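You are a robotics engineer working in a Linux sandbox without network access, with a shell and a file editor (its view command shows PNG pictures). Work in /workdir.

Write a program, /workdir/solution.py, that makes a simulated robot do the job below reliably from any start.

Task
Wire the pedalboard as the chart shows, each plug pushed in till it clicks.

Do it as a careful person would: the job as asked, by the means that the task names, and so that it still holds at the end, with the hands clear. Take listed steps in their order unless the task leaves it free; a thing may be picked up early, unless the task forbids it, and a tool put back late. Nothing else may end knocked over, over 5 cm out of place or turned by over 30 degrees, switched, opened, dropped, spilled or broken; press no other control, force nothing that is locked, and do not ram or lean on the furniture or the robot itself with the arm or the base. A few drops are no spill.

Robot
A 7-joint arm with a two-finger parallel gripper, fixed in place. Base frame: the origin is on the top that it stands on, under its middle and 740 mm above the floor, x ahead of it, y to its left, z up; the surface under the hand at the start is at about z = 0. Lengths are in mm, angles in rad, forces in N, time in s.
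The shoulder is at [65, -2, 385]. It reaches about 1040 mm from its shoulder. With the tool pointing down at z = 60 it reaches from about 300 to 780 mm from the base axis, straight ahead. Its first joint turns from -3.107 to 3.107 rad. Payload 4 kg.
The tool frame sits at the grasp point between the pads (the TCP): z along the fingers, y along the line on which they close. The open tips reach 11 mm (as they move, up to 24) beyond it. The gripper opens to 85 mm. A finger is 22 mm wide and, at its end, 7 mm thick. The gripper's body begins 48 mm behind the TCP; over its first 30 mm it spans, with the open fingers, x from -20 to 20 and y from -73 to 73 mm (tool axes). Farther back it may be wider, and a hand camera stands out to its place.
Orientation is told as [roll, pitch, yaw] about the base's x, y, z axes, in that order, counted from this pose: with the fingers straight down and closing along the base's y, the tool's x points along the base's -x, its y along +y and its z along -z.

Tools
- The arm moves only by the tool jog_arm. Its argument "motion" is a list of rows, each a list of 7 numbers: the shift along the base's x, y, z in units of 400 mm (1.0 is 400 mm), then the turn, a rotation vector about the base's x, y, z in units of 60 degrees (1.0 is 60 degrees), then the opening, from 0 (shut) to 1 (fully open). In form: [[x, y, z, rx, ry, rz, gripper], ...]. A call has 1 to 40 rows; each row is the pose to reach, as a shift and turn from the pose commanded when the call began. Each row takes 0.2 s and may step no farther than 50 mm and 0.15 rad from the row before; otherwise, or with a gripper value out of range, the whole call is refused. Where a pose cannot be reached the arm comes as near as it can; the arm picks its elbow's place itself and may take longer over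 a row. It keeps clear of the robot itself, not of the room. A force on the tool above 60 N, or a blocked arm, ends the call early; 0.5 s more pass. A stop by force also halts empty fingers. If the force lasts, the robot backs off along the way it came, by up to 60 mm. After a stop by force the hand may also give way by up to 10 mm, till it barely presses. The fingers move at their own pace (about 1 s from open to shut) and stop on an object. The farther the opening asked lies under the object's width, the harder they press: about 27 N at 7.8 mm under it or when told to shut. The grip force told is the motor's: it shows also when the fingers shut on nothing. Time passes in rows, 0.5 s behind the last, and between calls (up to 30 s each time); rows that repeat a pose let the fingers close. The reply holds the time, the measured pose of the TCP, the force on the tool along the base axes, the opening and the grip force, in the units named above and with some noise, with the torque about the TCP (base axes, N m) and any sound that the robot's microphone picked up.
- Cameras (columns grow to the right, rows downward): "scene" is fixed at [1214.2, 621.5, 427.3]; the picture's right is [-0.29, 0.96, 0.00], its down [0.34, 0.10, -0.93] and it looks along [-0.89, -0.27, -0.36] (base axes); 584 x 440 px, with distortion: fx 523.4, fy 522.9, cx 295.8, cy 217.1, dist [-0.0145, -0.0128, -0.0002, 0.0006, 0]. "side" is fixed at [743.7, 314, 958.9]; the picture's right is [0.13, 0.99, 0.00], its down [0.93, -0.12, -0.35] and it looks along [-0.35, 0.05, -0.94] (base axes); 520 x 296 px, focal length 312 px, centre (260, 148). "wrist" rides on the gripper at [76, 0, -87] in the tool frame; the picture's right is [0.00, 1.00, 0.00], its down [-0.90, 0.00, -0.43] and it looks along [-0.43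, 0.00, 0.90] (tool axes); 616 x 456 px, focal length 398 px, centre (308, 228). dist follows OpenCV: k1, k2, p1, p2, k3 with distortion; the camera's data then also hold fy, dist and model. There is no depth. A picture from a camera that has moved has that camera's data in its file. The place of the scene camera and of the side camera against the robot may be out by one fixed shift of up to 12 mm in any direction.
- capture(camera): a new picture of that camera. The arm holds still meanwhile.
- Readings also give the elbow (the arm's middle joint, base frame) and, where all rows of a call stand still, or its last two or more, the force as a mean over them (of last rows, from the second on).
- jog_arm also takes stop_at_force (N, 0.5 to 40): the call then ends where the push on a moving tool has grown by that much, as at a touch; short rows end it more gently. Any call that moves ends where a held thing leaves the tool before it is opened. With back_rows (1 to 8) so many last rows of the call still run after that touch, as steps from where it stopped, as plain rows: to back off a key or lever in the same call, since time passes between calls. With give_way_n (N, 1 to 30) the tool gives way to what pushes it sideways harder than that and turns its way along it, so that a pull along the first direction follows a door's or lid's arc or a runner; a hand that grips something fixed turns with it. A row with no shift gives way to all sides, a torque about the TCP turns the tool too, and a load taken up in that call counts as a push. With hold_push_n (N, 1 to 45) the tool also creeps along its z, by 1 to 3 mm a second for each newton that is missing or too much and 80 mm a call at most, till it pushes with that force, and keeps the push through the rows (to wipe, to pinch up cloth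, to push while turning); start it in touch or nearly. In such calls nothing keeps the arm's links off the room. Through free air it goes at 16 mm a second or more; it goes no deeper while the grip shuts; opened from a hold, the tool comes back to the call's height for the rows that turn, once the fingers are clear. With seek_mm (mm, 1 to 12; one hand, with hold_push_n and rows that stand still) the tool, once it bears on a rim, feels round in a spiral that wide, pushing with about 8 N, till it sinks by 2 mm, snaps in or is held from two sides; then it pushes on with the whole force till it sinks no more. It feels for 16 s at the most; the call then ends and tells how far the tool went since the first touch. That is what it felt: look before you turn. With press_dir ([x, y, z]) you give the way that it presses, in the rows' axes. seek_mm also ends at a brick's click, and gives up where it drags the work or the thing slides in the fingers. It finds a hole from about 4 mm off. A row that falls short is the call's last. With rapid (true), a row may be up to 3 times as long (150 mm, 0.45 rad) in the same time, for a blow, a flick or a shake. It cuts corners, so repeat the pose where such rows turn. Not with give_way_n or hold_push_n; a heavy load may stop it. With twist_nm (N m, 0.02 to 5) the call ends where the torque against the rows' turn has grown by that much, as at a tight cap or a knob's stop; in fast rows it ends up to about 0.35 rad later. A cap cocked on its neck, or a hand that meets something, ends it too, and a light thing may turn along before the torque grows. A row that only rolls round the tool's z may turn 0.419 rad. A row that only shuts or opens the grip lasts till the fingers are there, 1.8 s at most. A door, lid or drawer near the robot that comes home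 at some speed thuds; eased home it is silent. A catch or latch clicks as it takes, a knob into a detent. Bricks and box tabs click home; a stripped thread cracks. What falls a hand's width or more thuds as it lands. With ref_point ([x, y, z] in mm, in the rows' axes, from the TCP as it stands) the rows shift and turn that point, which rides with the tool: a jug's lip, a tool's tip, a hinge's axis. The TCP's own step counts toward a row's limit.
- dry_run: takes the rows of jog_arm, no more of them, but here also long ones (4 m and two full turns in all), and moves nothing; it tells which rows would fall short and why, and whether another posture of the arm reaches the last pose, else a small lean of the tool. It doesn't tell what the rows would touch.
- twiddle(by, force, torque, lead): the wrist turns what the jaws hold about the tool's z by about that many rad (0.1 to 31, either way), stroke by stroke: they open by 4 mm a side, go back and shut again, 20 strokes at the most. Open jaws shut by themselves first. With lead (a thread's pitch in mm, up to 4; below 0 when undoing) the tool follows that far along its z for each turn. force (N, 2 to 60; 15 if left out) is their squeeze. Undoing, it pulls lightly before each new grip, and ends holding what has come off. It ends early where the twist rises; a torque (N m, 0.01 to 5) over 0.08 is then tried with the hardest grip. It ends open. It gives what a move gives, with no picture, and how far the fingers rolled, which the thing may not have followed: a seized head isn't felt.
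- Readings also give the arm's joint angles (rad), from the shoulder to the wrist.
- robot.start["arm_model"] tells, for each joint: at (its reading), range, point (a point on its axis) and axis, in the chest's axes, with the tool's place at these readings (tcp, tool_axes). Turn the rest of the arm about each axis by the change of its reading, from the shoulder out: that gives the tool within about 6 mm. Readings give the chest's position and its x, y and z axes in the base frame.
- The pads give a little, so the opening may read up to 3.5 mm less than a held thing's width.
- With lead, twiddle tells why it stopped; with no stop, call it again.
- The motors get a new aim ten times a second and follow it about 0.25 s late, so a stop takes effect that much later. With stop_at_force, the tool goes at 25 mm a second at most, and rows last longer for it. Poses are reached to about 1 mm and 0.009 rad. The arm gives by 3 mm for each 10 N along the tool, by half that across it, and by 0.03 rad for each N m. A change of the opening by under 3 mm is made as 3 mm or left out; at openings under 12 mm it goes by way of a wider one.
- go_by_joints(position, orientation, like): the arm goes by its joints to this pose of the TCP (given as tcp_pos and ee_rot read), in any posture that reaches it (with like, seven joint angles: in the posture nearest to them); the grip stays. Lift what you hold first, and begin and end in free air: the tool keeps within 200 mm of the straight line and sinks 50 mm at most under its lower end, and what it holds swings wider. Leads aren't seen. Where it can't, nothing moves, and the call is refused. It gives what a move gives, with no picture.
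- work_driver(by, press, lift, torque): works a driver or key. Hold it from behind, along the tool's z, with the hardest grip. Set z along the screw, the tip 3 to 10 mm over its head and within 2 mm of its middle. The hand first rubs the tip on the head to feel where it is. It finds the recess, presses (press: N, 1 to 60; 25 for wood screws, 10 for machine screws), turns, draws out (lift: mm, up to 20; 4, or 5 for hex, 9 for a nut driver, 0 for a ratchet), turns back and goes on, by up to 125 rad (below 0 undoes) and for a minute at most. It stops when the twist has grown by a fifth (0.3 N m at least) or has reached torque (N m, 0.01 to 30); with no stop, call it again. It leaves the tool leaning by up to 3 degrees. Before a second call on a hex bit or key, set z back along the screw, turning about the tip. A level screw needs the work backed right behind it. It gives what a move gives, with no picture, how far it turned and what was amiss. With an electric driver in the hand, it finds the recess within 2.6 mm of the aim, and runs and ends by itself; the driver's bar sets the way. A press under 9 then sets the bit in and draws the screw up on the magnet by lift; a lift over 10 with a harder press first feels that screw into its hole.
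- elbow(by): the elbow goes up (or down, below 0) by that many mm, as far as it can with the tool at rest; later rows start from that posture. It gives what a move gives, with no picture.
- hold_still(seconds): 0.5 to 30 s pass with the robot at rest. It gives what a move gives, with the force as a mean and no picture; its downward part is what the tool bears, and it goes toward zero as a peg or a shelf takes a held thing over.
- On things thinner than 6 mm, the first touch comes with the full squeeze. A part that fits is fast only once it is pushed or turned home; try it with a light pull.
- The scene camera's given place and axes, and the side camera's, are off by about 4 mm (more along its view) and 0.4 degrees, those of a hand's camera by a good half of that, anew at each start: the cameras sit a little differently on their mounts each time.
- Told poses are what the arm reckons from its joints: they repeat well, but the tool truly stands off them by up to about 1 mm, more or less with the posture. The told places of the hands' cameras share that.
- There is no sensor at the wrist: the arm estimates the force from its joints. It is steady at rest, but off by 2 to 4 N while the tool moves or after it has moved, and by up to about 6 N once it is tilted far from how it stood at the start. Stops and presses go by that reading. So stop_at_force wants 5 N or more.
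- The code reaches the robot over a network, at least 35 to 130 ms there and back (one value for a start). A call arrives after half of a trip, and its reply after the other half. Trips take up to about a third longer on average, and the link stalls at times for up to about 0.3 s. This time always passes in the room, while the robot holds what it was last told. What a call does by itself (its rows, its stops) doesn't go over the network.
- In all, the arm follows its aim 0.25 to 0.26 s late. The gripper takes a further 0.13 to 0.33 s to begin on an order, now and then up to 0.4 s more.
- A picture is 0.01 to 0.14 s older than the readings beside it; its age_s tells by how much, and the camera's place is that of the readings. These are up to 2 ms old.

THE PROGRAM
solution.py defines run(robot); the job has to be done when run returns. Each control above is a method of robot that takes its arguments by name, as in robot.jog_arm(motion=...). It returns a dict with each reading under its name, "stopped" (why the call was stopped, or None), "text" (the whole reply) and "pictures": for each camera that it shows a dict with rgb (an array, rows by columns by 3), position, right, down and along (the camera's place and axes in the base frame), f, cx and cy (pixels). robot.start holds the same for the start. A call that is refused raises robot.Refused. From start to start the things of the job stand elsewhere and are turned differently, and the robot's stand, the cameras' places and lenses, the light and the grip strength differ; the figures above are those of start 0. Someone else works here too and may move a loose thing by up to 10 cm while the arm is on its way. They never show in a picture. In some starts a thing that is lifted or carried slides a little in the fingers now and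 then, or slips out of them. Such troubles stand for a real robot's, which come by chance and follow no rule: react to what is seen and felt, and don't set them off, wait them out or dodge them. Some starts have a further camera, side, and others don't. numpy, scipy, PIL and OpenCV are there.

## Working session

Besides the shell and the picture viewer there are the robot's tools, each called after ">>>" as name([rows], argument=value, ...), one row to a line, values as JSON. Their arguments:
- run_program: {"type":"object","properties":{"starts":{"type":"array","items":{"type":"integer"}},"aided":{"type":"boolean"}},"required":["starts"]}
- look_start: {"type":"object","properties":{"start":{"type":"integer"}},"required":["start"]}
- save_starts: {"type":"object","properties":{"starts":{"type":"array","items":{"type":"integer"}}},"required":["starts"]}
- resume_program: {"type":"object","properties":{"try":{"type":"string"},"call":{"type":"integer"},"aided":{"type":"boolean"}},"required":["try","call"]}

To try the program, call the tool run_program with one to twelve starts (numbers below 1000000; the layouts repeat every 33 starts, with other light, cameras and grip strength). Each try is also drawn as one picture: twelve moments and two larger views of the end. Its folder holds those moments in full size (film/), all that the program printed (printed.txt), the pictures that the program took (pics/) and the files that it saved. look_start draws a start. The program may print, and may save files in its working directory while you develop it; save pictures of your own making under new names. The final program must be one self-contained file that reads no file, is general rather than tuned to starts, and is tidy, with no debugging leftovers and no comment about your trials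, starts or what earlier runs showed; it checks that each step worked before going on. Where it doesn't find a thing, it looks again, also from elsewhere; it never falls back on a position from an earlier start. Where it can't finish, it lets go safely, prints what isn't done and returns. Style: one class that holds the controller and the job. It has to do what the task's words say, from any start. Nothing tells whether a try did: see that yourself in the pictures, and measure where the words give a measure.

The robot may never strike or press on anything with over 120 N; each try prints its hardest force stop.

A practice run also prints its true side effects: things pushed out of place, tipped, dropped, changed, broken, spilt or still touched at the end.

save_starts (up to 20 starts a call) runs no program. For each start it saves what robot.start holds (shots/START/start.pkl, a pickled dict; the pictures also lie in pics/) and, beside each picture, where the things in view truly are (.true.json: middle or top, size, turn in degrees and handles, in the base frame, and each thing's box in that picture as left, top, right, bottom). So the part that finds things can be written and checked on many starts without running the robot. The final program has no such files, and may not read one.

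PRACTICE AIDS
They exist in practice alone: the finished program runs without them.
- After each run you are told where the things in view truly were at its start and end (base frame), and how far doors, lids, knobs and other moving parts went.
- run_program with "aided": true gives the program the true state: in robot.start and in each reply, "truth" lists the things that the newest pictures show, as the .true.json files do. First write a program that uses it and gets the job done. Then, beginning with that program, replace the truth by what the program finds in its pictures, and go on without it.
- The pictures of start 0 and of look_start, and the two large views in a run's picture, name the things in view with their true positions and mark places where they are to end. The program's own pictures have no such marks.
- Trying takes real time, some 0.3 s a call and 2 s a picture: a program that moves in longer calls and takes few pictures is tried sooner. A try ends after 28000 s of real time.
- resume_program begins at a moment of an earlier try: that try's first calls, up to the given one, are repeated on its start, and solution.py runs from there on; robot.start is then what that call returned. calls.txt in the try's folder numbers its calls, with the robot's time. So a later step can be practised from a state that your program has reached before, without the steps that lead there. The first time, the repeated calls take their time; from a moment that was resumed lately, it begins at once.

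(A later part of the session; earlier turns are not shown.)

View /workdir/v/a.png

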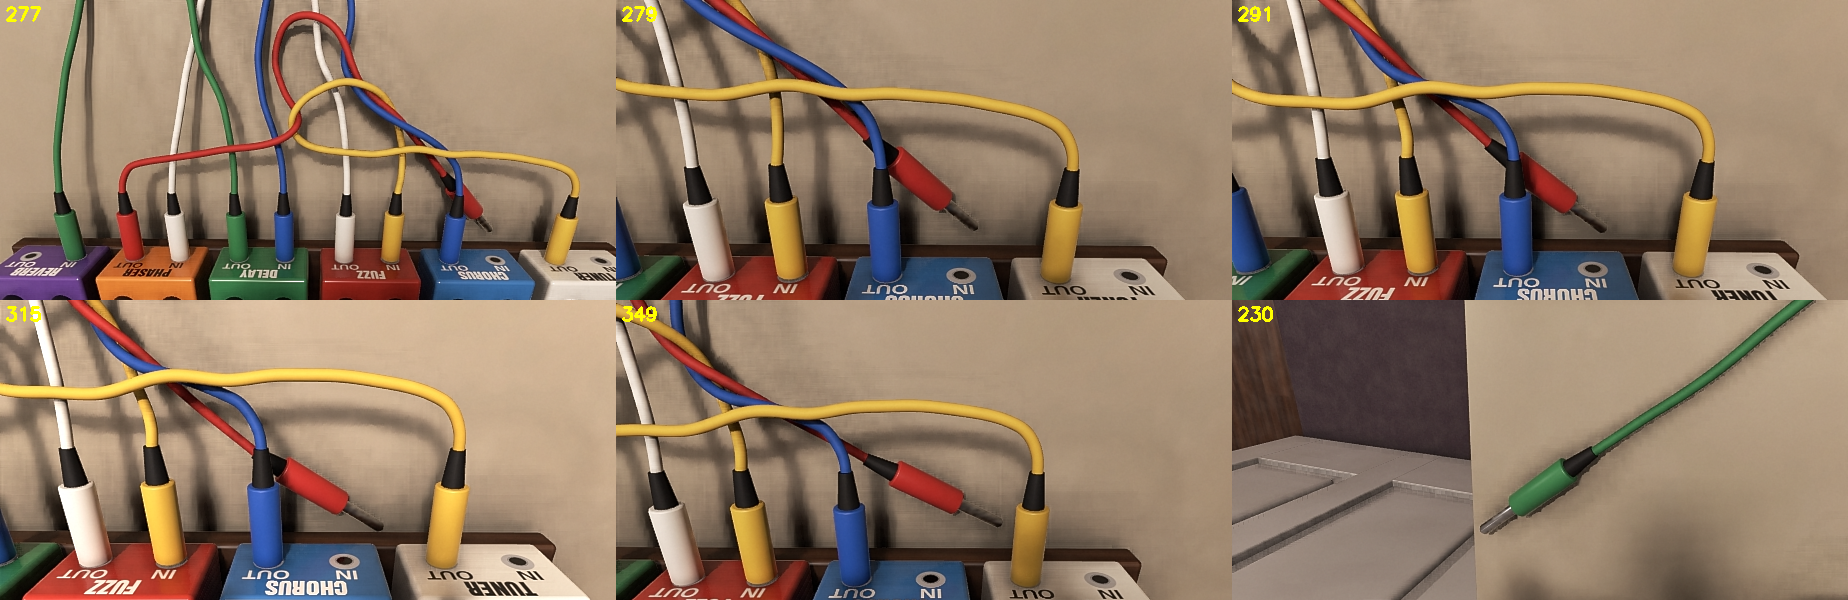

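```bash
cd /workdir && ls && cat b.sh && cat dev.py | head -150 && wc -l core.py
```

```text
an.sh
b.sh
base.py
cam.py
core.py
core_v1.py
dev.py
ed.py
geo.py
lg.sh
mont.py
off.py
pics
plog.py
pp.py
proto.py
pv.py
runs
sh.py
shots
solution.py
start0
t1.py
t10.py
t11.py
t12.py
t2.py
t3.py
t4.py
t5.py
t6.py
t7.py
t8.py
t9.py
t_coarse.py
tab.py
v
vis.py
#!/bin/bash
cat core.py dev.py > solution.py
[ -n "$1" ] && echo "RESUME=('$1',$2)" >> solution.py
python -c "import ast;ast.parse(open('solution.py').read())"


# ======== development wrapper ========
import pickle, sys, time, traceback, contextlib
class Dev(Wiring):
    def __init__(s,robot):
        super().__init__(robot); s.k=0; s.t0=time.time(); s.truth=None
    def say(s,*a): print(f"[{s.reply['time_s']:.0f}]",*a)
    def note(s,r):
        s.k+=1
        if r.get('heard'): s.say('HEARD',r['heard'])
        if r.get('truth') and 'pictures' in r and r['pictures']: s.truth=r['truth']
        return super().note(r)
    def jog(s,steps,**o):
        ok=super().jog(steps,**o); l=s.reply; m,M=s.pose()
        if s.board is not None:
            A=turn(UP*s.board[2])
            print('    jog#%d'%s.k,len(steps),' '.join(f'{k[:4]}={v}' for k,v in o.items()),'at',s.local(m).round(1),'err',((m-s.aim[0])@A).round(1),np.degrees(np.linalg.norm(rotvec(M@s.aim[1].T))).round(1),'F',(np.array(l['contact_force'])@A).round(1),'w',l['grip_width'],'J',np.round(l['joint angles'],1).tolist(),'STOP '+l['stopped'][:70] if l['stopped'] else l['text'].split(']]')[-1][:130].replace('\n','|'))
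        return ok
    def tplugs(s):
        out=[]
        for x in s.truth or []:
            if 'plug' in x['name']:
                tl=(x['tilt']-90)*DEG; d=heading(np.array((x['yaw']+90)*DEG)); sg=np.sign(d@heading(s.board[2]+np.pi/2)) or 1; d=d*sg*np.cos(tl)+UP*np.sin(tl)
                out.append((x['name'][0],s.local(np.array(x['centre'])-7*d),d@turn(UP*s.board[2])))
        return sorted(out,key=lambda p:p[1][0])
    def look(s):
        v=super().look(); v['k']=s.k; who=sys._getframe(1).f_code.co_name
        pickle.dump(dict({k:x for k,x in v.items() if k!='rgb'},who=who,truth=s.truth,width=s.reply['grip_width'],state={k:getattr(s,k) for k in('board','mount','pedals','tint','lying','plugged','clicked','hold','shoulder')}),open(f'v{s.k:03d}.pkl','wb'))
        print('   LOOK#%d'%s.k,who,' '.join(f"{c}({p[0]:.0f},{p[1]:.0f},{p[2]:.0f};{np.degrees(np.arctan2(d[1],d[0])):.0f})" for c,p,d in s.tplugs()) if who=='overview' else '')
        return v
    def adjust(s,sg,spread,calibrate=False):
        b=s.board.copy(); super().adjust(sg,spread,calibrate); d=(s.board-b); d[:2]=(d*[1,1,0]@turn(UP*b[2]))[:2]
        print('   BOARD' if np.hypot(*d[:2])>2.5 and spread<10 else '   board',sg[-1][1].tolist(),(d*[1,1,1/DEG]).round(2),s.mount.round(3) if calibrate else '')
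    def search_board(s,v): r=super().search_board(v); s.say('SEARCH',*r); return r
    def read_chart(s,v): r=super().read_chart(v); s.say('CHART',r); return r
    def follow_board(s,v):
        r=super().follow_board(v)
        if not r: s.say('BOARD LOST')
        return r
    def locate(s,c,side):
        r=super().locate(c,side)
        if r:
            p=r[0]; T=[t for t in s.tplugs() if t[0]==c[0]]; e=''
            if T: t=min(T,key=lambda t:np.linalg.norm(t[1]-p[:3])); e=f'err {(p[:3]-t[1]).round(1)} {np.degrees(wrap(p[3]-np.arctan2(t[2][1],t[2][0]))):.0f}'
            s.say('LOCATE',c,(p*[1,1,1,1/DEG]).round(),e)
        else: s.say('LOCATE',c,'NONE')
        return r
    def plan_grip(s,*a):
        p=super().plan_grip(*a); R=p['attitude']; s.say('PLAN',p['key'],'cost %.1f'%p['cost'],'open %.0f'%p['opening'],'lean %.0f roll %.0f'%(np.degrees(np.arcsin(abs(R[2,0]))),np.degrees(np.arcsin(R[2,1]))),'firm' if p['firm'] else 'LOOSE'); return p
    def pick(s,*a):
        r=super().pick(*a)
        if not r: s.say('PICK FAILED')
        return r
    def fit_held(s,v,c):
        h=s.hold.copy(); r=super().fit_held(v,c); p,R=v['tool']; tip=s.local(p+R@(s.hold[:3]+TIP*np.array([-np.cos(s.hold[3]),0,np.sin(s.hold[3])]))); e=''
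        T=s.tplugs()
        if T: t=min(T,key=lambda t:np.linalg.norm(t[1]+49*t[2]-tip)); e=(tip-t[1]-49*t[2]).round(1)
        s.say('HELD %.2f'%r,(s.hold*[1,1,1,1/DEG]).round(1),'moved',((s.hold-h)*[1,1,1,1/DEG]).round(1),'tiperr',e); return r
    def carry(s,*a):
        r=super().carry(*a)
        if not r: s.say('CARRY FAILED')
        return r
    def push(s,d):
        s.peak=0; r=super().push(d); s.say('PUSH from %.0f peak %.0f'%(d,s.peak),'click' if r else 'NO CLICK'); return r
    def nudge(s,*a,**o):
        r=super().nudge(*a,**o); s.peak=max(getattr(s,'peak',0),np.linalg.norm(s.reply['contact_force'])); return r
    def fouled(s,*a):
        r=super().fouled(*a)
        if r: s.say('FOULED')
        return r
    def faces(s,*a):
        r=super().faces(*a)
        if not r: s.say('NOT FACING')
        return r
    def reachable(s,*a):
        r=super().reachable(*a)
        if not r: s.say('UNREACHABLE',s.local(a[0]).round())
        return r
    def slip_out(s,*a):
        p=s.aim[0]; super().slip_out(*a)
        if np.linalg.norm(s.aim[0]-p)>3: s.say('SLIP OUT %.0f'%np.linalg.norm(s.aim[0]-p))
    def follow_plugs(s,v):
        b=s.board.copy(); super().follow_plugs(v)
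        if (b!=s.board).any(): s.say('SLID',((s.board-b)*[1,1,1/DEG]).round(1))
    def tug(s): s.say('TUG'); super().tug()
    def lay_down(s,g=None): s.say('LAY',g); super().lay_down(g)
    def jack_gap(s,v,j): r=super().jack_gap(v,j); print('   gap',j,r if r is None else round(r,1)); return r
    def press_home(s,j,g): s.say('PRESS',j,g); super().press_home(j,g)
    def plug_in(s,*a): s.say('STEP',*a[:3],'real %.0f'%(time.time()-s.t0)); super().plug_in(*a)
def run(robot):
    with open('log.txt','w',buffering=1) as f, contextlib.redirect_stdout(f):
        np.set_printoptions(suppress=True,linewidth=200); d=Dev(robot)
        try:
            if 'RESUME' in globals():
                d.__dict__.update(pickle.load(open('/workdir/runs/%s/v%03d.pkl'%RESUME,'rb'))['state']); d.k=RESUME[1]
                d.wire([(c,0,j,False) for c,l in (('yellow',(1,4)),('blue',(3,6)),('white',(5,8)),('green',(7,10))) for j in l]+[('red',-1,9,True),('red',-1,2,True)])
            else: d.run()
        except Exception: traceback.print_exc(file=f)
        d.say('END',sorted(d.clicked),'real %.0f'%(time.time()-d.t0))
    print(len(d.clicked),'clicked')
1087 core.py
```

```bash
cd /workdir && sed -n 1,400p core.py
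```

```text
"""Wires a pedalboard as its chart shows, guided by the wrist camera.

Lengths are in mm and angles in rad. The board frame (u, n, z) has its origin on the table under
the middle of the pedals' front faces: u runs along the row of pedals and n into the jacks.
A plug's own axis counts from the middle of its barrel towards the tip of its pin.
"""
import itertools

import cv2
import numpy as np
from scipy.optimize import least_squares
from scipy.spatial.transform import Rotation

UP = np.array([0., 0., 1.])
AHEAD = np.array([0., 1., 0.])
DEG = np.pi / 180

# The arm and the hand (tool frame).
TOOL_DOWN = np.diag([-1., 1., -1.])
WRIST = np.array([0., 0., -309.5])
CAMERA = np.array([76., 0., -87.])
WRIST_REACH = (265., 714.)
TIPS = 24.3
OPEN = 85.

# The pedals and the leads.
SLOTS = (np.arange(6) - 2.5) * 82
JACKS = (SLOTS[:, None] + [-18, 18]).ravel()
JACK_Z = 44.
PIN = 30.
TIP = 49.
LYING_Z = 7.
PEDAL_HUES = {'red': (-14, 12, .55), 'orange': (18, 38, .62), 'green': (105, 170, .33),
              'blue': (192, 232, .38), 'purple': (248, 300, .3)}
PEDAL_COLOURS = (*PEDAL_HUES, 'white')
LEAD_HUES = {'red': (-25, 16), 'yellow': (30, 65), 'green': (80, 175), 'blue': (190, 255)}
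LEAD_COLOURS = (*LEAD_HUES, 'white')
LEAD_SIGNALS = {'red': (1.5, -1.1, 0), 'yellow': (.3, 1.2, -1.1), 'green': (-1.3, 1.9, 0), 'blue': (-1.1, 0, 1.6),
                'white': (.6, .6, .6)}

# Places to grip a plug, with their cost. Only those on the barrel serve to plug it in.
PLACES = ((-3, 0), (-7, .2), (1, .3), (-10, .6), (-30, 4), (34, 4.5))
CORD_COST = 7
# Ways to hold the tool: forward lean, extra room from the shoulder, opening; cost.
STANCES = [(lean * DEG, margin, opening, a + b + c) for lean, a in ((10, 0), (3, .4), (24, 3))
           for margin, b in ((0, 0), (40, .9)) for opening, c in ((23, 0), (18, .7))]
# Ways in: where the fingers come down (along, across) before they brush hanging cords aside; cost.
ENTRIES = [(0, 0, 0)] + [(side * a, side * b, cost) for side in (-1, 1) for a, b, cost in (
    (0, 12, .6), (0, 23, 1), (0, 34, 1.5), (12, 0, 1), (23, 0, 1.6), (34, 0, 2.2))]
BRUSH_Z = 19.


def turn(vector):
    return Rotation.from_rotvec(vector).as_matrix()


def rotvec(matrix):
    return Rotation.from_matrix(matrix).as_rotvec()


def wrap(angle):
    return (angle + np.pi) % (2 * np.pi) - np.pi


def heading(angle):
    return np.stack([np.cos(angle), np.sin(angle), np.zeros_like(angle)], -1)


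def unit(vector):
    return vector / np.linalg.norm(vector, axis=-1, keepdims=True)


def ramp(x, low, high):
    return np.clip((x - low) / (high - low), 0, 1)


def grid(*axes):
    return np.stack(np.meshgrid(*axes, indexing='ij'), -1).reshape(-1, len(axes)).astype(float)


def radius(place):
    """Radius of a plug at a place on its axis: pin, barrel, boot or cord."""
    return np.select([place > 19.3, place > -19, place > -35.3], [3.2, 7., 4.7 + (place + 19) * .095], 2.5)


def climb(score, starts, steps, scales):
    """Hill-climbs every row of starts; returns the rows and their scores, the best first."""
    moves = grid(*[[0, -1, 1]] * starts.shape[1]) * steps
    for scale in scales:
        trials = starts[:, None] + scale * moves
        scores = score(trials.reshape(-1, starts.shape[1])).reshape(len(starts), -1)
        starts, scores = trials[np.arange(len(starts)), scores.argmax(1)], scores.max(1)
    order = np.argsort(-scores)
    return starts[order], scores[order]


class Wiring:
    """The controller and the job."""

    def __init__(self, robot):
        self.robot = robot
        self.reply = robot.start
        self.aim = self.pose()
        self.opening = OPEN
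        self.shoulder = np.array(robot.start['chest position']) + [robot.start['arm_model']['point'][0][0], 0, 0]
        self.mount = np.zeros(6)    # shift and turn of the wrist camera from its told place
        self.board = None           # x, y and yaw of the board frame
        self.pedals = None          # colour of each pedal, from the left
        self.tint = None            # colour cast of the bare table
        self.heard = []
        self.lying = {}             # lead colour: its loose plugs as last seen, rows of u, n, z, heading
        self.plugged = {}           # jack: colour of the plug whose pin is in it
        self.clicked = set()
        self.hold = None            # the held plug in the tool frame: x, y, z of its barrel, and its tilt

    # ---- Frames and motion

    def world(self, points, board=None):
        x, y, yaw = self.board if board is None else board
        return np.asarray(points, float) @ turn(UP * yaw).T + [x, y, 0]

    def local(self, points):
        x, y, yaw = self.board
        return (np.asarray(points, float) - [x, y, 0]) @ turn(UP * yaw)

    def pose(self):
        attitude = Rotation.from_euler('xyz', self.reply['ee_rot']).as_matrix() @ TOOL_DOWN
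        return np.array(self.reply['tcp_pos'], float), attitude

    def note(self, reply):
        if 'tcp_pos' in reply:
            self.reply = reply
        if reply.get('heard'):
            self.heard.append(str(reply['heard']))
        return reply

    @staticmethod
    def rows(steps):
        return [[*map(float, shift / 400), *map(float, spin / (60 * DEG)), float(opening / OPEN)]
                for shift, spin, opening in steps]

    def jog(self, steps, **options):
        """Sends (shift, turn, opening) steps, counted from the commanded pose; False if they were stopped."""
        self.opening = steps[-1][2]
        return not self.note(self.robot.jog_arm(motion=self.rows(steps), **options))['stopped']

    def reachable(self, position, attitude):
        """Whether the arm can come down to a pose from above."""
        spin = rotvec(attitude @ self.aim[1].T)
        steps = [(position + height * UP - self.aim[0], spin, 23) for height in (100, 0)]
        return 'row 2' not in str(self.note(self.robot.dry_run(motion=self.rows(steps))).get('would fall short'))

    def nudge(self, shift, step, **options):
        count = int(max(1, np.ceil(np.linalg.norm(shift) / step)))
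        self.aim = self.aim[0] + shift, self.aim[1]
        return self.jog([(shift * (i + 1) / count, 0 * UP, self.opening) for i in range(count)], **options)

    def grip(self, opening):
        self.jog([(0 * UP, 0 * UP, opening)])

    def move(self, *legs, **options):
        """Goes along legs of (position, attitude, opening, longest step); True if it arrived."""
        path = []
        position, attitude = self.aim
        for goal, goal_attitude, opening, step in legs:
            spin = rotvec(goal_attitude @ attitude.T)
            count = int(max(1, np.ceil(np.linalg.norm(goal - position) / step), np.ceil(np.linalg.norm(spin) / .14)))
            path += [(position + (goal - position) * share, turn(spin * share) @ attitude, opening)
                     for share in np.arange(1, count + 1) / count]
            position, attitude = goal, goal_attitude
        while path:
            (start, start_attitude), steps = self.aim, []
            while path and len(steps) < 40 and np.linalg.norm(rotvec(path[0][1] @ start_attitude.T)) < 2.8:
                position, attitude, opening = path.pop(0)
                steps.append((position - start, rotvec(attitude @ start_attitude.T), opening))
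            self.aim = position, attitude
            if not self.jog(steps, **options):
                self.aim = self.pose()
                return False
        reached, reached_attitude = self.pose()
        slack, twist = reached - position, rotvec(reached_attitude @ attitude.T)
        self.aim = (position + slack * (1 - 1 / max(np.linalg.norm(slack), 1)),
                    turn(twist * (1 - .01 / max(np.linalg.norm(twist), .01))) @ attitude)
        return np.linalg.norm(slack) < 6 and np.linalg.norm(twist) < .08

    def attitude(self, point, way, lean, carried, margin=0):
        """Tool attitude for a heading and a forward lean, rolled just enough to bring the point in reach."""
        ahead = heading(self.board[2] + way)
        upright = turn(np.cross(ahead, UP) * lean) @ turn(UP * (self.board[2] + way)) @ TOOL_DOWN
        rolls = np.array(sorted(range(-40, 41), key=abs)) * DEG
        attitudes = turn(rolls[:, None] * ahead) @ upright
        reach = np.linalg.norm(self.world(point) + attitudes @ (WRIST - carried) - self.shoulder, axis=1)
        return attitudes[np.argmin(abs(reach - np.clip(reach, WRIST_REACH[0] + margin, WRIST_REACH[1])))]

    def leg(self, point, way=90 * DEG, lean=0., carried=0 * UP, opening=OPEN, step=48):
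        """The leg that takes a point of the tool frame to a point of the board frame."""
        attitude = self.attitude(point, way, lean, carried)
        return self.world(point) - attitude @ carried, attitude, opening, step

    def travel(self, leg):
        """Goes through free air, by way of another posture where the straight way is barred."""
        if self.move(leg):
            return
        try:
            angles = Rotation.from_matrix(leg[1] @ TOOL_DOWN).as_euler('xyz')
            self.note(self.robot.go_by_joints(position=leg[0].tolist(), orientation=angles.tolist()))
            self.aim = self.pose()
        except self.robot.Refused:
            pass

    def withdraw(self):
        """Draws the fingers up out of the cords, and shakes off one that clings."""
        for sway in (0, 12, -24, 12):
            position, attitude = self.aim
            back = attitude[:, 2] / attitude[2, 2]
            goal = position + sway * attitude[:, 1] + back * max(122 - position[2], 0)
            if self.move((goal, attitude, self.opening, 8), stop_at_force=9):
                return True
            self.nudge(-8 * UP * (self.aim[0][2] > 60), 8)
            self.grip(self.opening + 6)
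        return False

    # ---- Cameras

    def look(self):
        view = dict(self.note(self.robot.capture(camera='wrist'))['pictures']['wrist'], tool=self.pose())
        position, attitude = view['tool']
        tips = np.interp(self.reply['grip_width'], [20, OPEN], [TIPS, 12])
        view['clear_rows'] = int(self.project(view, position + attitude @ [11, 0, tips])[1]) - 3
        return view

    def frame(self, view, mount=None):
        centre, axes = np.array(view['position']), np.array([view['right'], view['down'], view['along']])
        if 'tool' not in view:
            return centre, axes
        mount = self.mount if mount is None else mount
        return centre + mount[:3] @ axes, turn(mount[3:]) @ axes

    def project(self, view, points, mount=None):
        centre, axes = self.frame(view, mount)
        rays = (points - centre) @ axes.T
        depth = np.maximum(rays[..., 2], 1.)
        x, y = rays[..., 0] / depth, rays[..., 1] / depth
        if 'dist' in view:
            k1, k2, p1, p2, k3 = view['dist']
            r = np.minimum(x * x + y * y, 1.5)
            x, y = x * k + 2 * p1 * x * y + p2 * (r + 2 * x * x), y * k + 2 * p2 * x * y + p1 * (r + 2 * y * y)
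        return np.stack([view['cx'] + view['f'] * x, view['cy'] + view.get('fy', view['f']) * y], -1)

    def sample(self, view, image, points, mode=cv2.INTER_LINEAR, outside=0):
        """The image's values at a table of points of the base frame."""
        pixels = self.project(view, points).astype(np.float32)
        return np.concatenate([cv2.remap(image, part[..., 0], part[..., 1], mode, borderValue=outside)
                               for part in np.array_split(pixels, len(pixels) // 30000 + 1)])

    def in_sight(self, view, points):
        pixels = self.project(view, points)
        return ((pixels > 1) & (pixels < [view['rgb'].shape[1] - 2, view['clear_rows']])).all(-1)

    # ---- The board and the chart

    def paints(self, view):
        """Labels each pixel: 0 nothing, then the pedal colours in their order, then 7 for dark."""
        if 'paints' not in view:
            hue, saturation, value = cv2.split(cv2.cvtColor(view['rgb'].astype(np.float32) / 255, cv2.COLOR_RGB2HSV))
            value = value / np.percentile(value, 90)
            labels = np.zeros(hue.shape, np.uint8)
            labels[value < .4] = 7
            labels[(saturation < .25) & (value > .7)] = 6
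            for k, (low, high, least) in enumerate(PEDAL_HUES.values()):
                labels[((hue - low) % 360 < high - low) & (saturation > least) & (value > (.45 if k < 2 else .25))] = k + 1
            view['paints'] = labels
        return view['paints']

    def pedal_shares(self, view, boards, spots):
        """For each board pose and pedal, the share of the given spots that shows each label."""
        u, n, z = (np.array(spots, float) + SLOTS[:, None, None] * [1, 0, 0]).reshape(-1, 3).T
        x, y, yaw = boards.T[..., None]
        points = np.stack(np.broadcast_arrays(x + np.cos(yaw) * u - np.sin(yaw) * n,
                                              y + np.sin(yaw) * u + np.cos(yaw) * n, z), -1)
        labels = self.sample(view, self.paints(view), points, cv2.INTER_NEAREST).reshape(len(boards), len(SLOTS), -1)
        return np.stack([(labels == k).mean(-1) for k in range(1, 8)], -1)

    def search_board(self, view):
        """Finds six pedals of different colours on a dark plank; returns the pose, its merit and the colours."""
        def merit(boards, body, plank):
            return (self.pedal_shares(view, boards, body)[..., :6].max(1).sum(-1)
                    + .5 * self.pedal_shares(view, boards, plank)[..., 6].sum(-1))

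        labels = self.paints(view)
        coloured = cv2.dilate(((labels > 0) & (labels < 6)).astype(np.uint8), np.ones((9, 9), np.uint8))
        places = grid(np.arange(-900, 1000, 14), np.arange(-950, 950, 14), [50])
        places = places[(self.sample(view, coloured, places[:, None], cv2.INTER_NEAREST)[:, 0] > 0)
                        & (np.hypot(*places[:, :2].T) < 1000)]
        boards = (places[:, None] * [1, 1, 0] + np.arange(0, 360, 4)[:, None] * DEG * UP).reshape(-1, 3)
        to_camera = view['position'][:2] - boards[:, :2]
        boards = boards[to_camera[:, 0] * np.sin(boards[:, 2]) > to_camera[:, 1] * np.cos(boards[:, 2])]
        if not len(boards):
            return None, 0, None
        rough = np.concatenate([merit(part, [(0, 0, 36), (0, 40, 74), (0, 85, 74)], [(0, 0, 14)])
                                for part in np.array_split(boards, len(boards) // 20000 + 1)])
        body = np.r_[grid([-29, 0, 29], [0], [31, 45]), grid([-28, 28], [6, 45, 75, 108], [74])]
        boards, merits = climb(lambda trials: merit(trials, body, grid([-35, 0, 35], [0], [10, 20])),
                               boards[np.argsort(-rough)[:40]], [1, 1, .004], (8, 5, 3, 2, 1))
        return boards[0], merits[0], self.pedal_shares(view, boards[:1], body)[0, :, :6].argmax(1)

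    def find_jacks(self, view, reach):
        """The empty jacks that show within reach of where they are expected: their numbers and pixels."""
        us = np.arange(-240 - reach, 240 + reach, .5)
        zs = np.arange(JACK_Z - 12 - reach, JACK_Z + 12 + reach, .5)
        face = self.world(np.stack(np.broadcast_arrays(us[None], 0., zs[:, None]), -1))
        pale = np.log(self.sample(view, view['rgb'].min(-1).astype(np.float32), face, cv2.INTER_CUBIC).clip(0) + 25)
        x, y = np.meshgrid(*[np.arange(-18, 19) / 2] * 2)
        r, angle = np.hypot(x, y), np.arctan2(y, x)

        def mean(weights):
            return cv2.filter2D(pale, -1, (weights / weights.sum()).astype(np.float32))

        def summit(before, at, after):
            return .25 * (before - after) / (before - 2 * at + after - 1e-9)

        band = np.clip(1.6 - abs(r - 5.5), 0, 1)
        whole = np.min([mean(band * (abs(wrap(angle - k * np.pi / 4)) < .45)) for k in range(8)], 0)
        whole -= mean(np.clip(3 - r, 0, 1))
        contrast = mean(band) - mean(np.clip(3.8 - r, 0, 1))
        peaks = (contrast == cv2.dilate(contrast, np.ones((13, 13)))) & (whole > .3)
        rings = np.array([(us[j] + summit(*contrast[i, j - 1:j + 2]), zs[i] + summit(*contrast[i - 1:i + 2, j]),
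                           whole[i, j]) for i, j in np.argwhere(peaks[1:-1, 1:-1]) + 1]).reshape(-1, 3)
        best, jacks, chosen = 0, np.zeros(0, int), np.zeros(0, int)
        warps = np.linspace(-.002, .002, 5) * reach
        for (u, z, _), anchor in itertools.product(rings, JACKS):
            if max(abs(u - anchor), abs(z - JACK_Z)) > reach:
                continue
            for slope, stretch in itertools.product(warps, 1 + warps):
                gaps = np.hypot(rings[:, :1] - u - (JACKS - anchor) * stretch, rings[:, 1:2] - z - (JACKS - anchor) * slope)
                hits = np.nonzero(gaps.min(0) < 3.5)[0]
                merit = (rings[gaps.argmin(0)[hits], 2] * (1 - gaps.min(0)[hits] / 7)).sum()
                if merit > best:
                    best, jacks, chosen = merit, hits, gaps.argmin(0)[hits]
        return jacks, self.project(view, self.world(np.c_[rings[chosen, 0], 0 * chosen, rings[chosen, 1]]))

    def adjust(self, sightings, spread, calibrate=False):
        """Fits the board's pose, and with calibrate the camera's mount too, to (view, jacks, pixels)."""
        centres = np.c_[JACKS, 0 * JACKS, JACK_Z + 0 * JACKS]

        def misfit(x):
            mount = x[3:] if calibrate else self.mount
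            parts = [(self.project(view, self.world(centres[jacks], x[:3]), mount) - pixels).ravel() / .6
                     for view, jacks, pixels in sightings]
            return np.concatenate(parts + [(x[:3] - self.board) / [spread, spread, spread / 300],
                                           mount / [2.5, 2.5, 2.5, .005, .005, .005]])

        fit = least_squares(misfit, np.r_[self.board, self.mount] if calibrate else self.board,
                            loss='soft_l1', x_scale='jac').x
        self.board = fit[:3]
        if calibrate:
            self.mount = fit[3:]

    def front_view(self, u, n, z, least_jacks):
        """Finds the board afresh in a picture that takes in the chart too; returns the sighting, or None."""
        self.travel(self.leg([u, n, z], lean=35 * DEG))
        view = self.look()
        board, merit, pedals = self.search_board(view)
        if merit < 5.5 or (self.pedals is not None and (pedals != self.pedals).any()):
            return None
        self.board = board
        sighting = (view, *self.find_jacks(view, 25))
        self.adjust([sighting], 30)
        if self.pedals is None and (len(set(pedals)) < len(SLOTS) or len(sighting[1]) < least_jacks):
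            return None
        self.pedals = pedals
        return sighting

    def find_board(self):
        for place in ((0, -120, 312, 11), (0, -170, 340, 11), (-90, -140, 330, 11), (90, -140, 330, 11), (0, -200, 380, 6)):
            sighting = self.front_view(*place)
            if sighting:
                return sighting
        raise LookupError('the pedalboard was not found')

    def follow_plugs(self, view):
        """Updates the board's pose if the seated plugs in a view show that it has slid."""
        jacks = [jack for jack in self.clicked if self.in_sight(view, self.world([JACKS[jack], -30, JACK_Z]))]
        if len(jacks) < 3:
            return

        def score(slides):
            u, n, yaw = slides.T
            return np.mean([self.likeness(view, self.plugged[jack], np.c_[
                JACKS[jack] + u, PIN - TIP + n + JACKS[jack] * yaw, JACK_Z + 0 * u, np.pi / 2 + yaw]) for jack in jacks], 0)

        slides = grid(np.arange(-15, 16, 5), np.arange(-25, 26, 5), np.arange(-.09, .1, .03))
        slides, scores = climb(score, slides[np.argsort(-score(slides))[:4]], [1, 1, .006], (3, 2, 1, .5))
        u, n, yaw = slides[0]
        if scores[0] > .4 and np.hypot(u, n + JACKS[jacks] * yaw).max() > 6:
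            self.board = self.world([u, n, 0]) + UP * (self.board[2] + yaw)

    def follow_board(self, view):
        """Updates the board's pose from the plugs and jacks in a view; False if it is not near where it was."""
```

```bash
cd /workdir && sed -n 400,740p core.py
```

```text
        """Updates the board's pose from the plugs and jacks in a view; False if it is not near where it was."""
        self.follow_plugs(view)
        jacks, pixels = self.find_jacks(view, 14)
        if len(jacks):
            self.adjust([(view, jacks, pixels)], 5)
        spots = grid([-30, 30], [0], [31, 40, 49, 58, 67])
        seen = self.in_sight(view, self.world(spots[2] + SLOTS[:, None] * [1, 0, 0] + [30, 0, -20]))
        seen &= self.pedals < len(PEDAL_HUES)
        shares = self.pedal_shares(view, self.board[None], spots)[0, np.arange(len(SLOTS)), self.pedals]
        if seen.any() and shares[seen].mean() < .4:
            return False
        for jack in jacks:
            self.plugged.pop(jack, None)
            self.clicked.discard(jack)
        return True

    def read_chart(self, view):
        """The chart's lines as pairs of pedals (from, to), told by the colours of its labels; None if unclear."""
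        labels = self.paints(view).copy()
        corners = self.project(view, self.world(grid([-300, 300], [-100, 122], [0, 74])))
        cv2.fillConvexPoly(labels, cv2.convexHull(corners.astype(np.int32)), 0)
        origin, right, behind = self.project(view, self.world([[0, 200, 130], [100, 200, 130], [0, 230, 200]]))
        to_chart = np.linalg.inv(np.c_[right - origin, behind - origin])
        columns = ([], [])
        for colour in range(len(PEDAL_HUES)):
            mask = (labels == colour + 1).astype(np.uint8)
            for operation, size in ((cv2.MORPH_OPEN, 2), (cv2.MORPH_CLOSE, 25), (cv2.MORPH_OPEN, 3)):
                mask = cv2.morphologyEx(mask, operation, np.ones((size, size), np.uint8))
            for outline in cv2.findContours(mask, cv2.RETR_EXTERNAL, cv2.CHAIN_APPROX_SIMPLE)[0]:
                centre, size, _ = cv2.minAreaRect(outline)
                if 60 < max(size) < 220 and 12 < min(size) < 50 and cv2.contourArea(outline) > .5 * np.prod(size):
                    across, up = to_chart @ (centre - origin)
                    columns[int(across > 0)].append((up, int(np.argmax(self.pedals == colour))))
        white = int(np.argmax(self.pedals == len(PEDAL_HUES)))
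        heights = sorted(up for column in columns for up, _ in column)
        rows = [up for up, below in zip(heights, [-np.inf] + heights) if up - below > .22]
        lines = [tuple(next((pedal for up, pedal in column if 0 <= up - row < .25), white) for column in columns)
                 for row in rows]
        chain = list({source for source, _ in lines} - {sink for _, sink in lines})
        for _ in lines:
            chain += [sink for source, sink in lines if [source] == chain[-1:]][:1]
        return lines if sorted(chain) == list(range(len(SLOTS))) and len(lines) == len(SLOTS) - 1 else None

    def spot_board(self):
        """A rough pose of the board, from the fixed cameras or else by looking round with the wrist camera."""
        def views():
            yield from (dict(self.robot.start['pictures'][camera]) for camera in ('scene', 'side')
                        if camera in self.robot.start['pictures'])
            for bearing in np.array([45, 5, -35, 85]) * DEG:
                way = bearing + 70 * DEG
                attitude = turn(np.cross(heading(way), UP) * 15 * DEG) @ turn(UP * way) @ TOOL_DOWN
                self.travel((520 * heading(bearing - 10 * DEG) + 430 * UP, attitude, OPEN, 48))
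                yield self.look()

        for view in views():
            board, merit, _ = self.search_board(view)
            if merit > 6:
                return board
        raise LookupError('the pedalboard was not found')

    def survey(self):
        """Finds the board, calibrates the wrist camera on its jacks and returns the pairs of jacks to join."""
        self.board = self.spot_board()

        def bearing(point):
            return np.arctan2(*(point - self.shoulder)[1::-1])

        start, attitude = self.aim
        start, goal = np.r_[start[:2], max(start[2], 330)], self.world([-40, -120, 330])
        spin = wrap(self.board[2] + np.pi / 2 - self.reply['ee_rot'][2])
        spin = min((spin + k * 2 * np.pi for k in (-1, 0, 1)),
                   key=lambda angle: abs(self.reply['joint angles'][6] + angle - bearing(goal) + bearing(start)))
        self.move(*[(start + (goal - start) * min(1, i / 2), turn(UP * spin * i / 4) @ attitude, OPEN, 48)
                    for i in range(5)])

        sightings = [self.find_board()]
        lines = self.read_chart(sightings[0][0])
        for place in ((0, -110, 312), (60, -130, 330), (-60, -130, 330), (0, -70, 300)):
            if lines is None:
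                self.travel(self.leg(place, lean=49 * DEG))
                lines = self.read_chart(self.look())
        if lines is None:
            raise LookupError('the chart could not be read')
        for u, n, z, lean, way in ((110, -75, 190, 5, 115), (60, -110, 130, 40, 65),
                                   (-60, -110, 130, 40, 115), (-110, -75, 190, 5, 65)):
            self.travel(self.leg([u, n, z], way * DEG, lean * DEG))
            view = self.look()
            sightings.append((view, *self.find_jacks(view, 12)))
            self.adjust(sightings, 30, calibrate=True)
        return [tuple(sorted((2 * source + 1, 2 * sink))) for source, sink in lines]

    # ---- Seeing plugs

    def masks(self, view):
        """Soft masks of the leads' colours and of the black boots, judged against the table."""
        if 'masks' in view:
            return view['masks']
        rgb = cv2.GaussianBlur(view['rgb'].astype(np.float32), (0, 0), .7)
        log = np.log(rgb + 8)
        light = log.mean(-1)
        tint = log - light[..., None]
        table = tint[:view['clear_rows']:4, ::4].reshape(-1, 3)
        if self.tint is None:
            spots = self.world(grid(np.arange(-250, 250, 5), np.arange(-250, -20, 5), [0]))
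            self.tint = np.median(self.sample(view, tint, spots[self.in_sight(view, spots)][None])[0], 0)
        tint -= np.median(np.r_[table[np.linalg.norm(table - self.tint, axis=1) < .1], [self.tint]], 0).astype(np.float32)

        def surround(image, zero, gain):
            return (cv2.medianBlur(((image - zero) * gain).clip(0, 255).astype(np.uint8), 91) / gain + zero).astype(np.float32)

        cool = tint[..., 2] - tint[..., 0]
        cool -= surround(cool, 0, 500).clip(0, .08)
        light -= surround(light, 3.5, 100)
        vivid = ramp(np.linalg.norm(tint, axis=-1), .22, .4)
        hue = cv2.cvtColor(rgb / 255, cv2.COLOR_RGB2HSV)[..., 0]
        masks = {colour: vivid * ((hue - low) % 360 < high - low) for colour, (low, high) in LEAD_HUES.items()}
        masks['white'] = cv2.morphologyEx((1 - vivid) * ramp(cool, .035, .08) * ramp(light, -.3, -.05),
                                          cv2.MORPH_OPEN, np.ones((3, 3), np.uint8))
        masks['leads'] = np.max(list(masks.values()), 0)
        masks['black'] = (1 - vivid) * ramp(-light, .35, .7) * ramp(cool, -.05, .05)
        view['masks'] = {name: mask[:view['clear_rows']] for name, mask in masks.items()}
        return view['masks']

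    def likeness(self, view, colour, plugs):
        """How well each plug (u, n, z, heading) matches the view, up to 1; other leads may cross it."""
        masks = self.masks(view)
        centre, axis = self.world(plugs[:, :3])[:, None], heading(plugs[:, 3] + self.board[2])[:, None]
        across = unit(np.cross(axis, self.frame(view)[0] - centre))
        facing = np.cross(across, axis)

        def share(name, spots, hidden=0.):
            along, aside = spots[:, :1], spots[:, 1:]
            points = centre + along * axis + aside * across + np.sqrt((radius(along) ** 2 - aside ** 2).clip(0)) * facing
            found = self.sample(view, masks[name], points).mean(1)
            if hidden:
                found /= 1 - .8 * self.sample(view, masks['leads'] - masks[colour], points).mean(1).clip(0, hidden)
            return found

        barrel = share(colour, grid([-17.5, -12, -6, 0, 6, 12, 17.5], [-5.5, 0, 5.5]), .45)
        beside = share(colour, np.r_[grid([-15, -5, 5, 15], [-8.5, 8.5]), grid([24], [-5, 0, 5]),
                                     grid([-25], [-6.5, 6.5]), grid([-21], [0])])
        boot = share('black', grid([-21, -25, -29, -33], [-2, 0, 2]), .6)
        return (barrel - .7 * beside) * (.45 + .35 * boot + .2 * share(colour, grid([-38, -42], [0]), .6))

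    def find_plugs(self, view, colour):
        """The plugs of one colour that lie on the table in a view, from the left."""
        places = grid(np.arange(-440, 440, 4), np.arange(-400, 60, 4), [LYING_Z])
        places = places[self.in_sight(view, self.world(places)) & ((places[:, 1] < -8) | (abs(places[:, 0]) > 265))]
        filled = self.sample(view, self.masks(view)[colour], self.world(places[:, None] + grid([-4, 0, 4], [-4, 0, 4], [0])))
        places = places[filled.mean(1) > .45][:800]
        if not len(places):
            return []

        def score(trials):
            return self.likeness(view, colour, np.insert(trials, 2, LYING_Z, 1))

        trials = (places[:, None] * [1, 1, 0] + np.arange(0, 360, 12)[:, None] * DEG * UP).reshape(-1, 3)
        trials, scores = climb(score, trials[np.argsort(-score(trials))[:90]], [1, 1, .035], (2.5, 1.5, 1, .6, .4))
        camera, plugs = self.local(self.frame(view)[0]), []
        for u, n, way in trials[scores > .42]:
            raised = camera + ([u, n, LYING_Z] - camera) * (camera[2] - JACK_Z) / (camera[2] - LYING_Z)
            in_jack = any(own == colour and abs(raised[0] - JACKS[jack]) < 9 and raised[1] > -52
                          for jack, own in self.plugged.items())
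            whole = self.in_sight(view, self.world([u, n, LYING_Z] + heading(way) * [[-34], [34]])).all()
            if whole and not in_jack and all(np.hypot(u - plug[0], n - plug[1]) > 13 for plug in plugs):
                plugs.append(np.array([u, n, LYING_Z, way]))
        return sorted(plugs[:self.loose_count(colour)], key=lambda plug: plug[0])

    def loose_count(self, colour):
        return 2 - list(self.plugged.values()).count(colour)

    def overview(self, u, n=-180, z=320):
        """Looks down on the leads and the jacks, and keeps track of both."""
        for _ in range(2):
            self.travel(self.leg([u, n, 0], carried=CAMERA + z * UP))
            view = self.look()
            if self.follow_board(view):
                break
            self.find_board()
        for colour in LEAD_COLOURS:
            plugs = self.find_plugs(view, colour) if self.loose_count(colour) else []
            if len(plugs) == self.loose_count(colour) or (plugs and colour not in self.lying):
                self.lying[colour] = plugs
        return view

    def locate(self, colour, side):
        """Finds the lead's leftmost (0) or rightmost (-1) loose plug; returns it with two views of it, or None."""
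        def beside(plug):
            nearer = np.linalg.norm((self.world(plug[:3]) - self.shoulder)[:2]) > 520
            toward = np.sign(self.local(self.shoulder)[0] - plug[0])
            return plug[0] + 130 * (toward if nearer else -toward), min(plug[1] - 70, -160)

        places = [beside(plug) for plug in self.lying.get(colour, [])[::side or 1][:1]]
        found = []
        for place in places + [(0, -180, 400), (-170, -150), (150, -170), (0, -300, 380), (-230, -70, 300)]:
            wide = self.overview(*place)
            found = max(self.find_plugs(wide, colour), found, key=len)
            if len(found) >= self.loose_count(colour):
                break
        if not found:
            return None
        self.lying[colour] = found
        plug = found[side]
        ends = self.world(plug[:3] + heading(plug[3]) * [[-45], [25]])
        if abs(self.local(wide['position'])[0] - plug[0]) < 80 or not self.in_sight(wide, ends).all():
            wide = self.overview(*beside(plug))
        self.travel(self.leg(plug[:3], carried=CAMERA + [-72, 0, 208]))
        top = self.look()
        near = [other for other in self.find_plugs(top, colour) if np.hypot(*(other - plug)[:2]) < 14]
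        plugs, scores = climb(lambda trials: self.likeness(top, colour, trials) + self.likeness(wide, colour, trials)
                              - .02 * abs(trials[:, 2] - LYING_Z) - (trials[:, 2] < LYING_Z),
                              np.array(near + [plug]), [1, 1, 2, .035], (2, 2, 1, 1, .5, .3))
        if scores[0] < .8 or self.likeness(top, colour, plugs[:1])[0] < .3:
            return None
        return plugs[0], (wide, top)

    def trace_cord(self, view, colour, plug):
        """Places (u, n, z, heading) on the cord behind a plug, where it shows in a view from above."""
        masks = self.masks(view)
        bends = np.repeat(grid(*[np.linspace(-.3, .3, 13)] * 3), 4, 1)
        ways = plug[3] + bends.cumsum(1)
        points = np.r_[plug[:2], LYING_Z] - 36 * heading(plug[3]) - 6 * heading(ways).cumsum(1)
        shown = self.sample(view, np.maximum(masks[colour], .4 * masks['leads']), self.world(points))
        best = np.argmax(shown.mean(1) - .3 * abs(bends).mean(1))
        return np.c_[points[best], ways[best]][shown[best] > .6]

    def jack_gap(self, view, jack):
        """How far the plug in a jack stands off its seat, or None if it doesn't show."""
        gaps = np.arange(-4, 28, .5)
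        scores = np.max([self.likeness(view, self.plugged[jack], grid([JACKS[jack] + aside], PIN - TIP - gaps, [JACK_Z], [np.pi / 2]))
                         for aside in (-1, 0, 1)], 0)
        return gaps[scores > .93 * scores.max()].mean() if scores.max() > .4 else None

    def fit_held(self, view, colour):
        """Fits the held plug's outline to a view and updates the hold; returns how well it matches, up to 1."""
        position, attitude = view['tool']
        image = np.sqrt(view['rgb'].astype(np.float32))
        rims = [(place, angle * fan, size) for place, size, fan in ((-35.3, 2.5, 12), (-19, 4.7, 12), (19.3, 6.5, 22))
                for angle in range(-2, 3)]
        sides = grid([-33, -31, -29, -27, -25, -17, -15.5, 10, 13, 16], [-90, 90])
        place, angle, size = np.r_[rims, np.c_[sides, radius(sides[:, 0])]].T[..., None]
        is_rim = abs(angle) < 90
        signals = np.where(~is_rim & (place < -19), LEAD_SIGNALS['white'],
                           np.where(place == -19, 1, -1) * LEAD_SIGNALS[colour])
        offsets = np.arange(-12, 12.1, .15)

        def outline(hold):
            centre, axis = position + attitude @ hold[:3], attitude @ [-np.cos(hold[3]), 0, np.sin(hold[3])]
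            across = unit(np.cross(axis, self.frame(view)[0] - centre))
            points = centre + place * axis + size * (np.sin(angle * DEG) * across + np.cos(angle * DEG) * np.cross(across, axis))
            return points, np.where(is_rim, axis, np.sign(angle) * across)

        def edges(points, ways):
            profiles = self.sample(view, image, points[:, None] + offsets[:, None] * ways[:, None])
            return (cv2.GaussianBlur(np.gradient(profiles, axis=1), (0, 1), 1.6) * signals[:, None]).sum(-1).clip(0)

        def agreed(strengths):
            return offsets[cv2.blur(cv2.dilate(strengths, np.ones((1, 9))).prod(0)[None], (9, 1)).argmax()]

        results = []
        for tilt in (0, -.08, .08, -.16, .16, -.26, .26):
            hold = self.hold + [0, 0, 0, tilt]
            points, ways = outline(hold)
            hold[:3] += agreed(np.sqrt(edges(points, ways)[:15]).reshape(3, 5, -1).mean(1)) * ways[0] @ attitude
            points, ways = outline(hold)
            boot = edges(points, ways)[15:25].reshape(5, 2, -1).mean(0) * (abs(offsets) < 4)
            hold[:3] += agreed(np.array([boot[0], boot[1, ::-1]])) * ways[15] @ attitude
            for reach in (1.5, .8, .6):
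                points, ways = outline(hold)
                strength = edges(points, ways)
                near = (strength * np.exp(-.5 * (offsets / reach) ** 2)).argmax(1)[:, None] + np.arange(-4, 5)
                near = near.clip(0, len(offsets) - 1)
                peaks = np.take_along_axis(strength, near, 1) + 1e-3
                found = self.project(view, points + np.average(offsets[near], 1, peaks ** 4)[:, None] * ways)
                normals = unit(self.project(view, points + ways) - self.project(view, points))
                weights = ramp(peaks[:, 4], .02, .1)

                def misfit(trial):
                    gaps = 2 * weights * ((self.project(view, outline(trial)[0]) - found) * normals).sum(1)
                    return np.r_[gaps / (1 + gaps ** 2 / 4) ** .3, (trial - self.hold) / [8, 2, 1, .06]]

                fit = least_squares(misfit, hold, x_scale=[1, 1, 1, .02])
                hold = fit.x
            match = (weights * np.exp(-.5 * (fit.fun[:-4] / 1.5) ** 2)).reshape(7, 5).mean(1)
            results.append((match[:3].prod() ** .33 * (1 + match[3:].mean()) / 2 - .2 * abs(hold[3] - self.hold[3]), hold))
        match, self.hold = max(results, key=lambda result: result[0])
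        return match

    def held_colours(self, view, spots):
        """For each vivid lead colour, which of the spots (along, aside) on the held plug show it."""
        position, attitude = view['tool']
        axes = np.array([[-np.cos(self.hold[3]), 0, np.sin(self.hold[3])], [0, 1, 0]])
        points = position + (self.hold[:3] + spots @ axes) @ attitude.T
        rgb = self.sample(view, cv2.GaussianBlur(view['rgb'].astype(np.float32), (0, 0), 1), points)
        hue, saturation, value = cv2.split(cv2.cvtColor(rgb / 255, cv2.COLOR_RGB2HSV))
        return {colour: ((hue - low) % 360 < high - low) & (value > .1) & (saturation > (.35 if low > 70 else .5))
                for colour, (low, high) in LEAD_HUES.items()}

    def fouled(self, view, colour, jack):
        """Whether the held plug is another lead's, or another lead's cord lies across its pin."""
        barrel = self.held_colours(view, grid([-16, -14, -12], [-3, 0, 3])[None])
        pin = self.held_colours(view, grid(np.arange(25, 50), np.arange(-4, 5)).reshape(25, 9, 2))
        pedal = PEDAL_COLOURS[self.pedals[jack // 2]]
        alike = {pedal, 'red', 'yellow'} if pedal == 'orange' else {pedal}
        return any(barrel[other].mean() > .6 or (other not in alike and (pin[other].mean(1) > .75).sum() > 1)
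                   for other in LEAD_HUES if other != colour)

    def faces(self, view, jack):
        """Updates the board's pose from a close view; True if the pedal ahead has the jack's colour."""
        jacks, pixels = self.find_jacks(view, 9)
        if len(jacks):
            self.adjust([(view, jacks, pixels)], 4)
        spots = self.world(grid(JACKS[jack] + np.array([-7, 7]), [0], JACK_Z + np.array([-6, 6])))
        rgb = np.median(self.sample(view, view['rgb'], spots[None])[0], 0).astype(np.float32)
        hue, saturation, _ = cv2.cvtColor(rgb[None, None] / 255, cv2.COLOR_RGB2HSV)[0, 0]
        colour = PEDAL_COLOURS[self.pedals[jack // 2]]
        if colour not in PEDAL_HUES:
            return saturation < .4
        low, high, _ = PEDAL_HUES[colour]
        return (hue - low + 12) % 360 < high - low + 24

    # ---- Picking and laying down

    def clutter(self, view, colour, plug, cord):
        """Mask of everything in a view that is not table, less the given plug and the stretch of cord behind it."""
        masks = self.masks(view)

        def stripe(plug, start, end, size):
            axis = heading(plug[3])
            ring = grid([-1, 0, 1], [-1, 0, 1], [-1, 0, 1])
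            ring = unit(ring[ring.any(1)]) * size
            points = np.concatenate([plug[:3] + axis * place + ring for place in (start, end)])
            mask = np.zeros(masks['black'].shape, np.float32)
            return cv2.fillConvexPoly(mask, cv2.convexHull(np.rint(self.project(view, self.world(points))).astype(np.int32)), 1)

        own = np.max([stripe(plug, -17, 17, 9.5), stripe(plug, -42, 48, 6.5)] + [stripe(spot, -3, 3, 6.5) for spot in cord], 0)
        pin = stripe(plug, 20, 48, 6.5)
        foreign = np.max([masks[other] * (1 - pin * (other == 'white')) for other in LEAD_COLOURS if other != colour], 0)
        parts = [foreign, np.maximum(masks[colour], masks['black'] * .8) * (1 - own)]
        parts += [stripe(other, 22, 46, 3.2) for plugs in self.lying.values() for other in plugs
                  if np.hypot(*(other - plug)[:2]) > 13]
```

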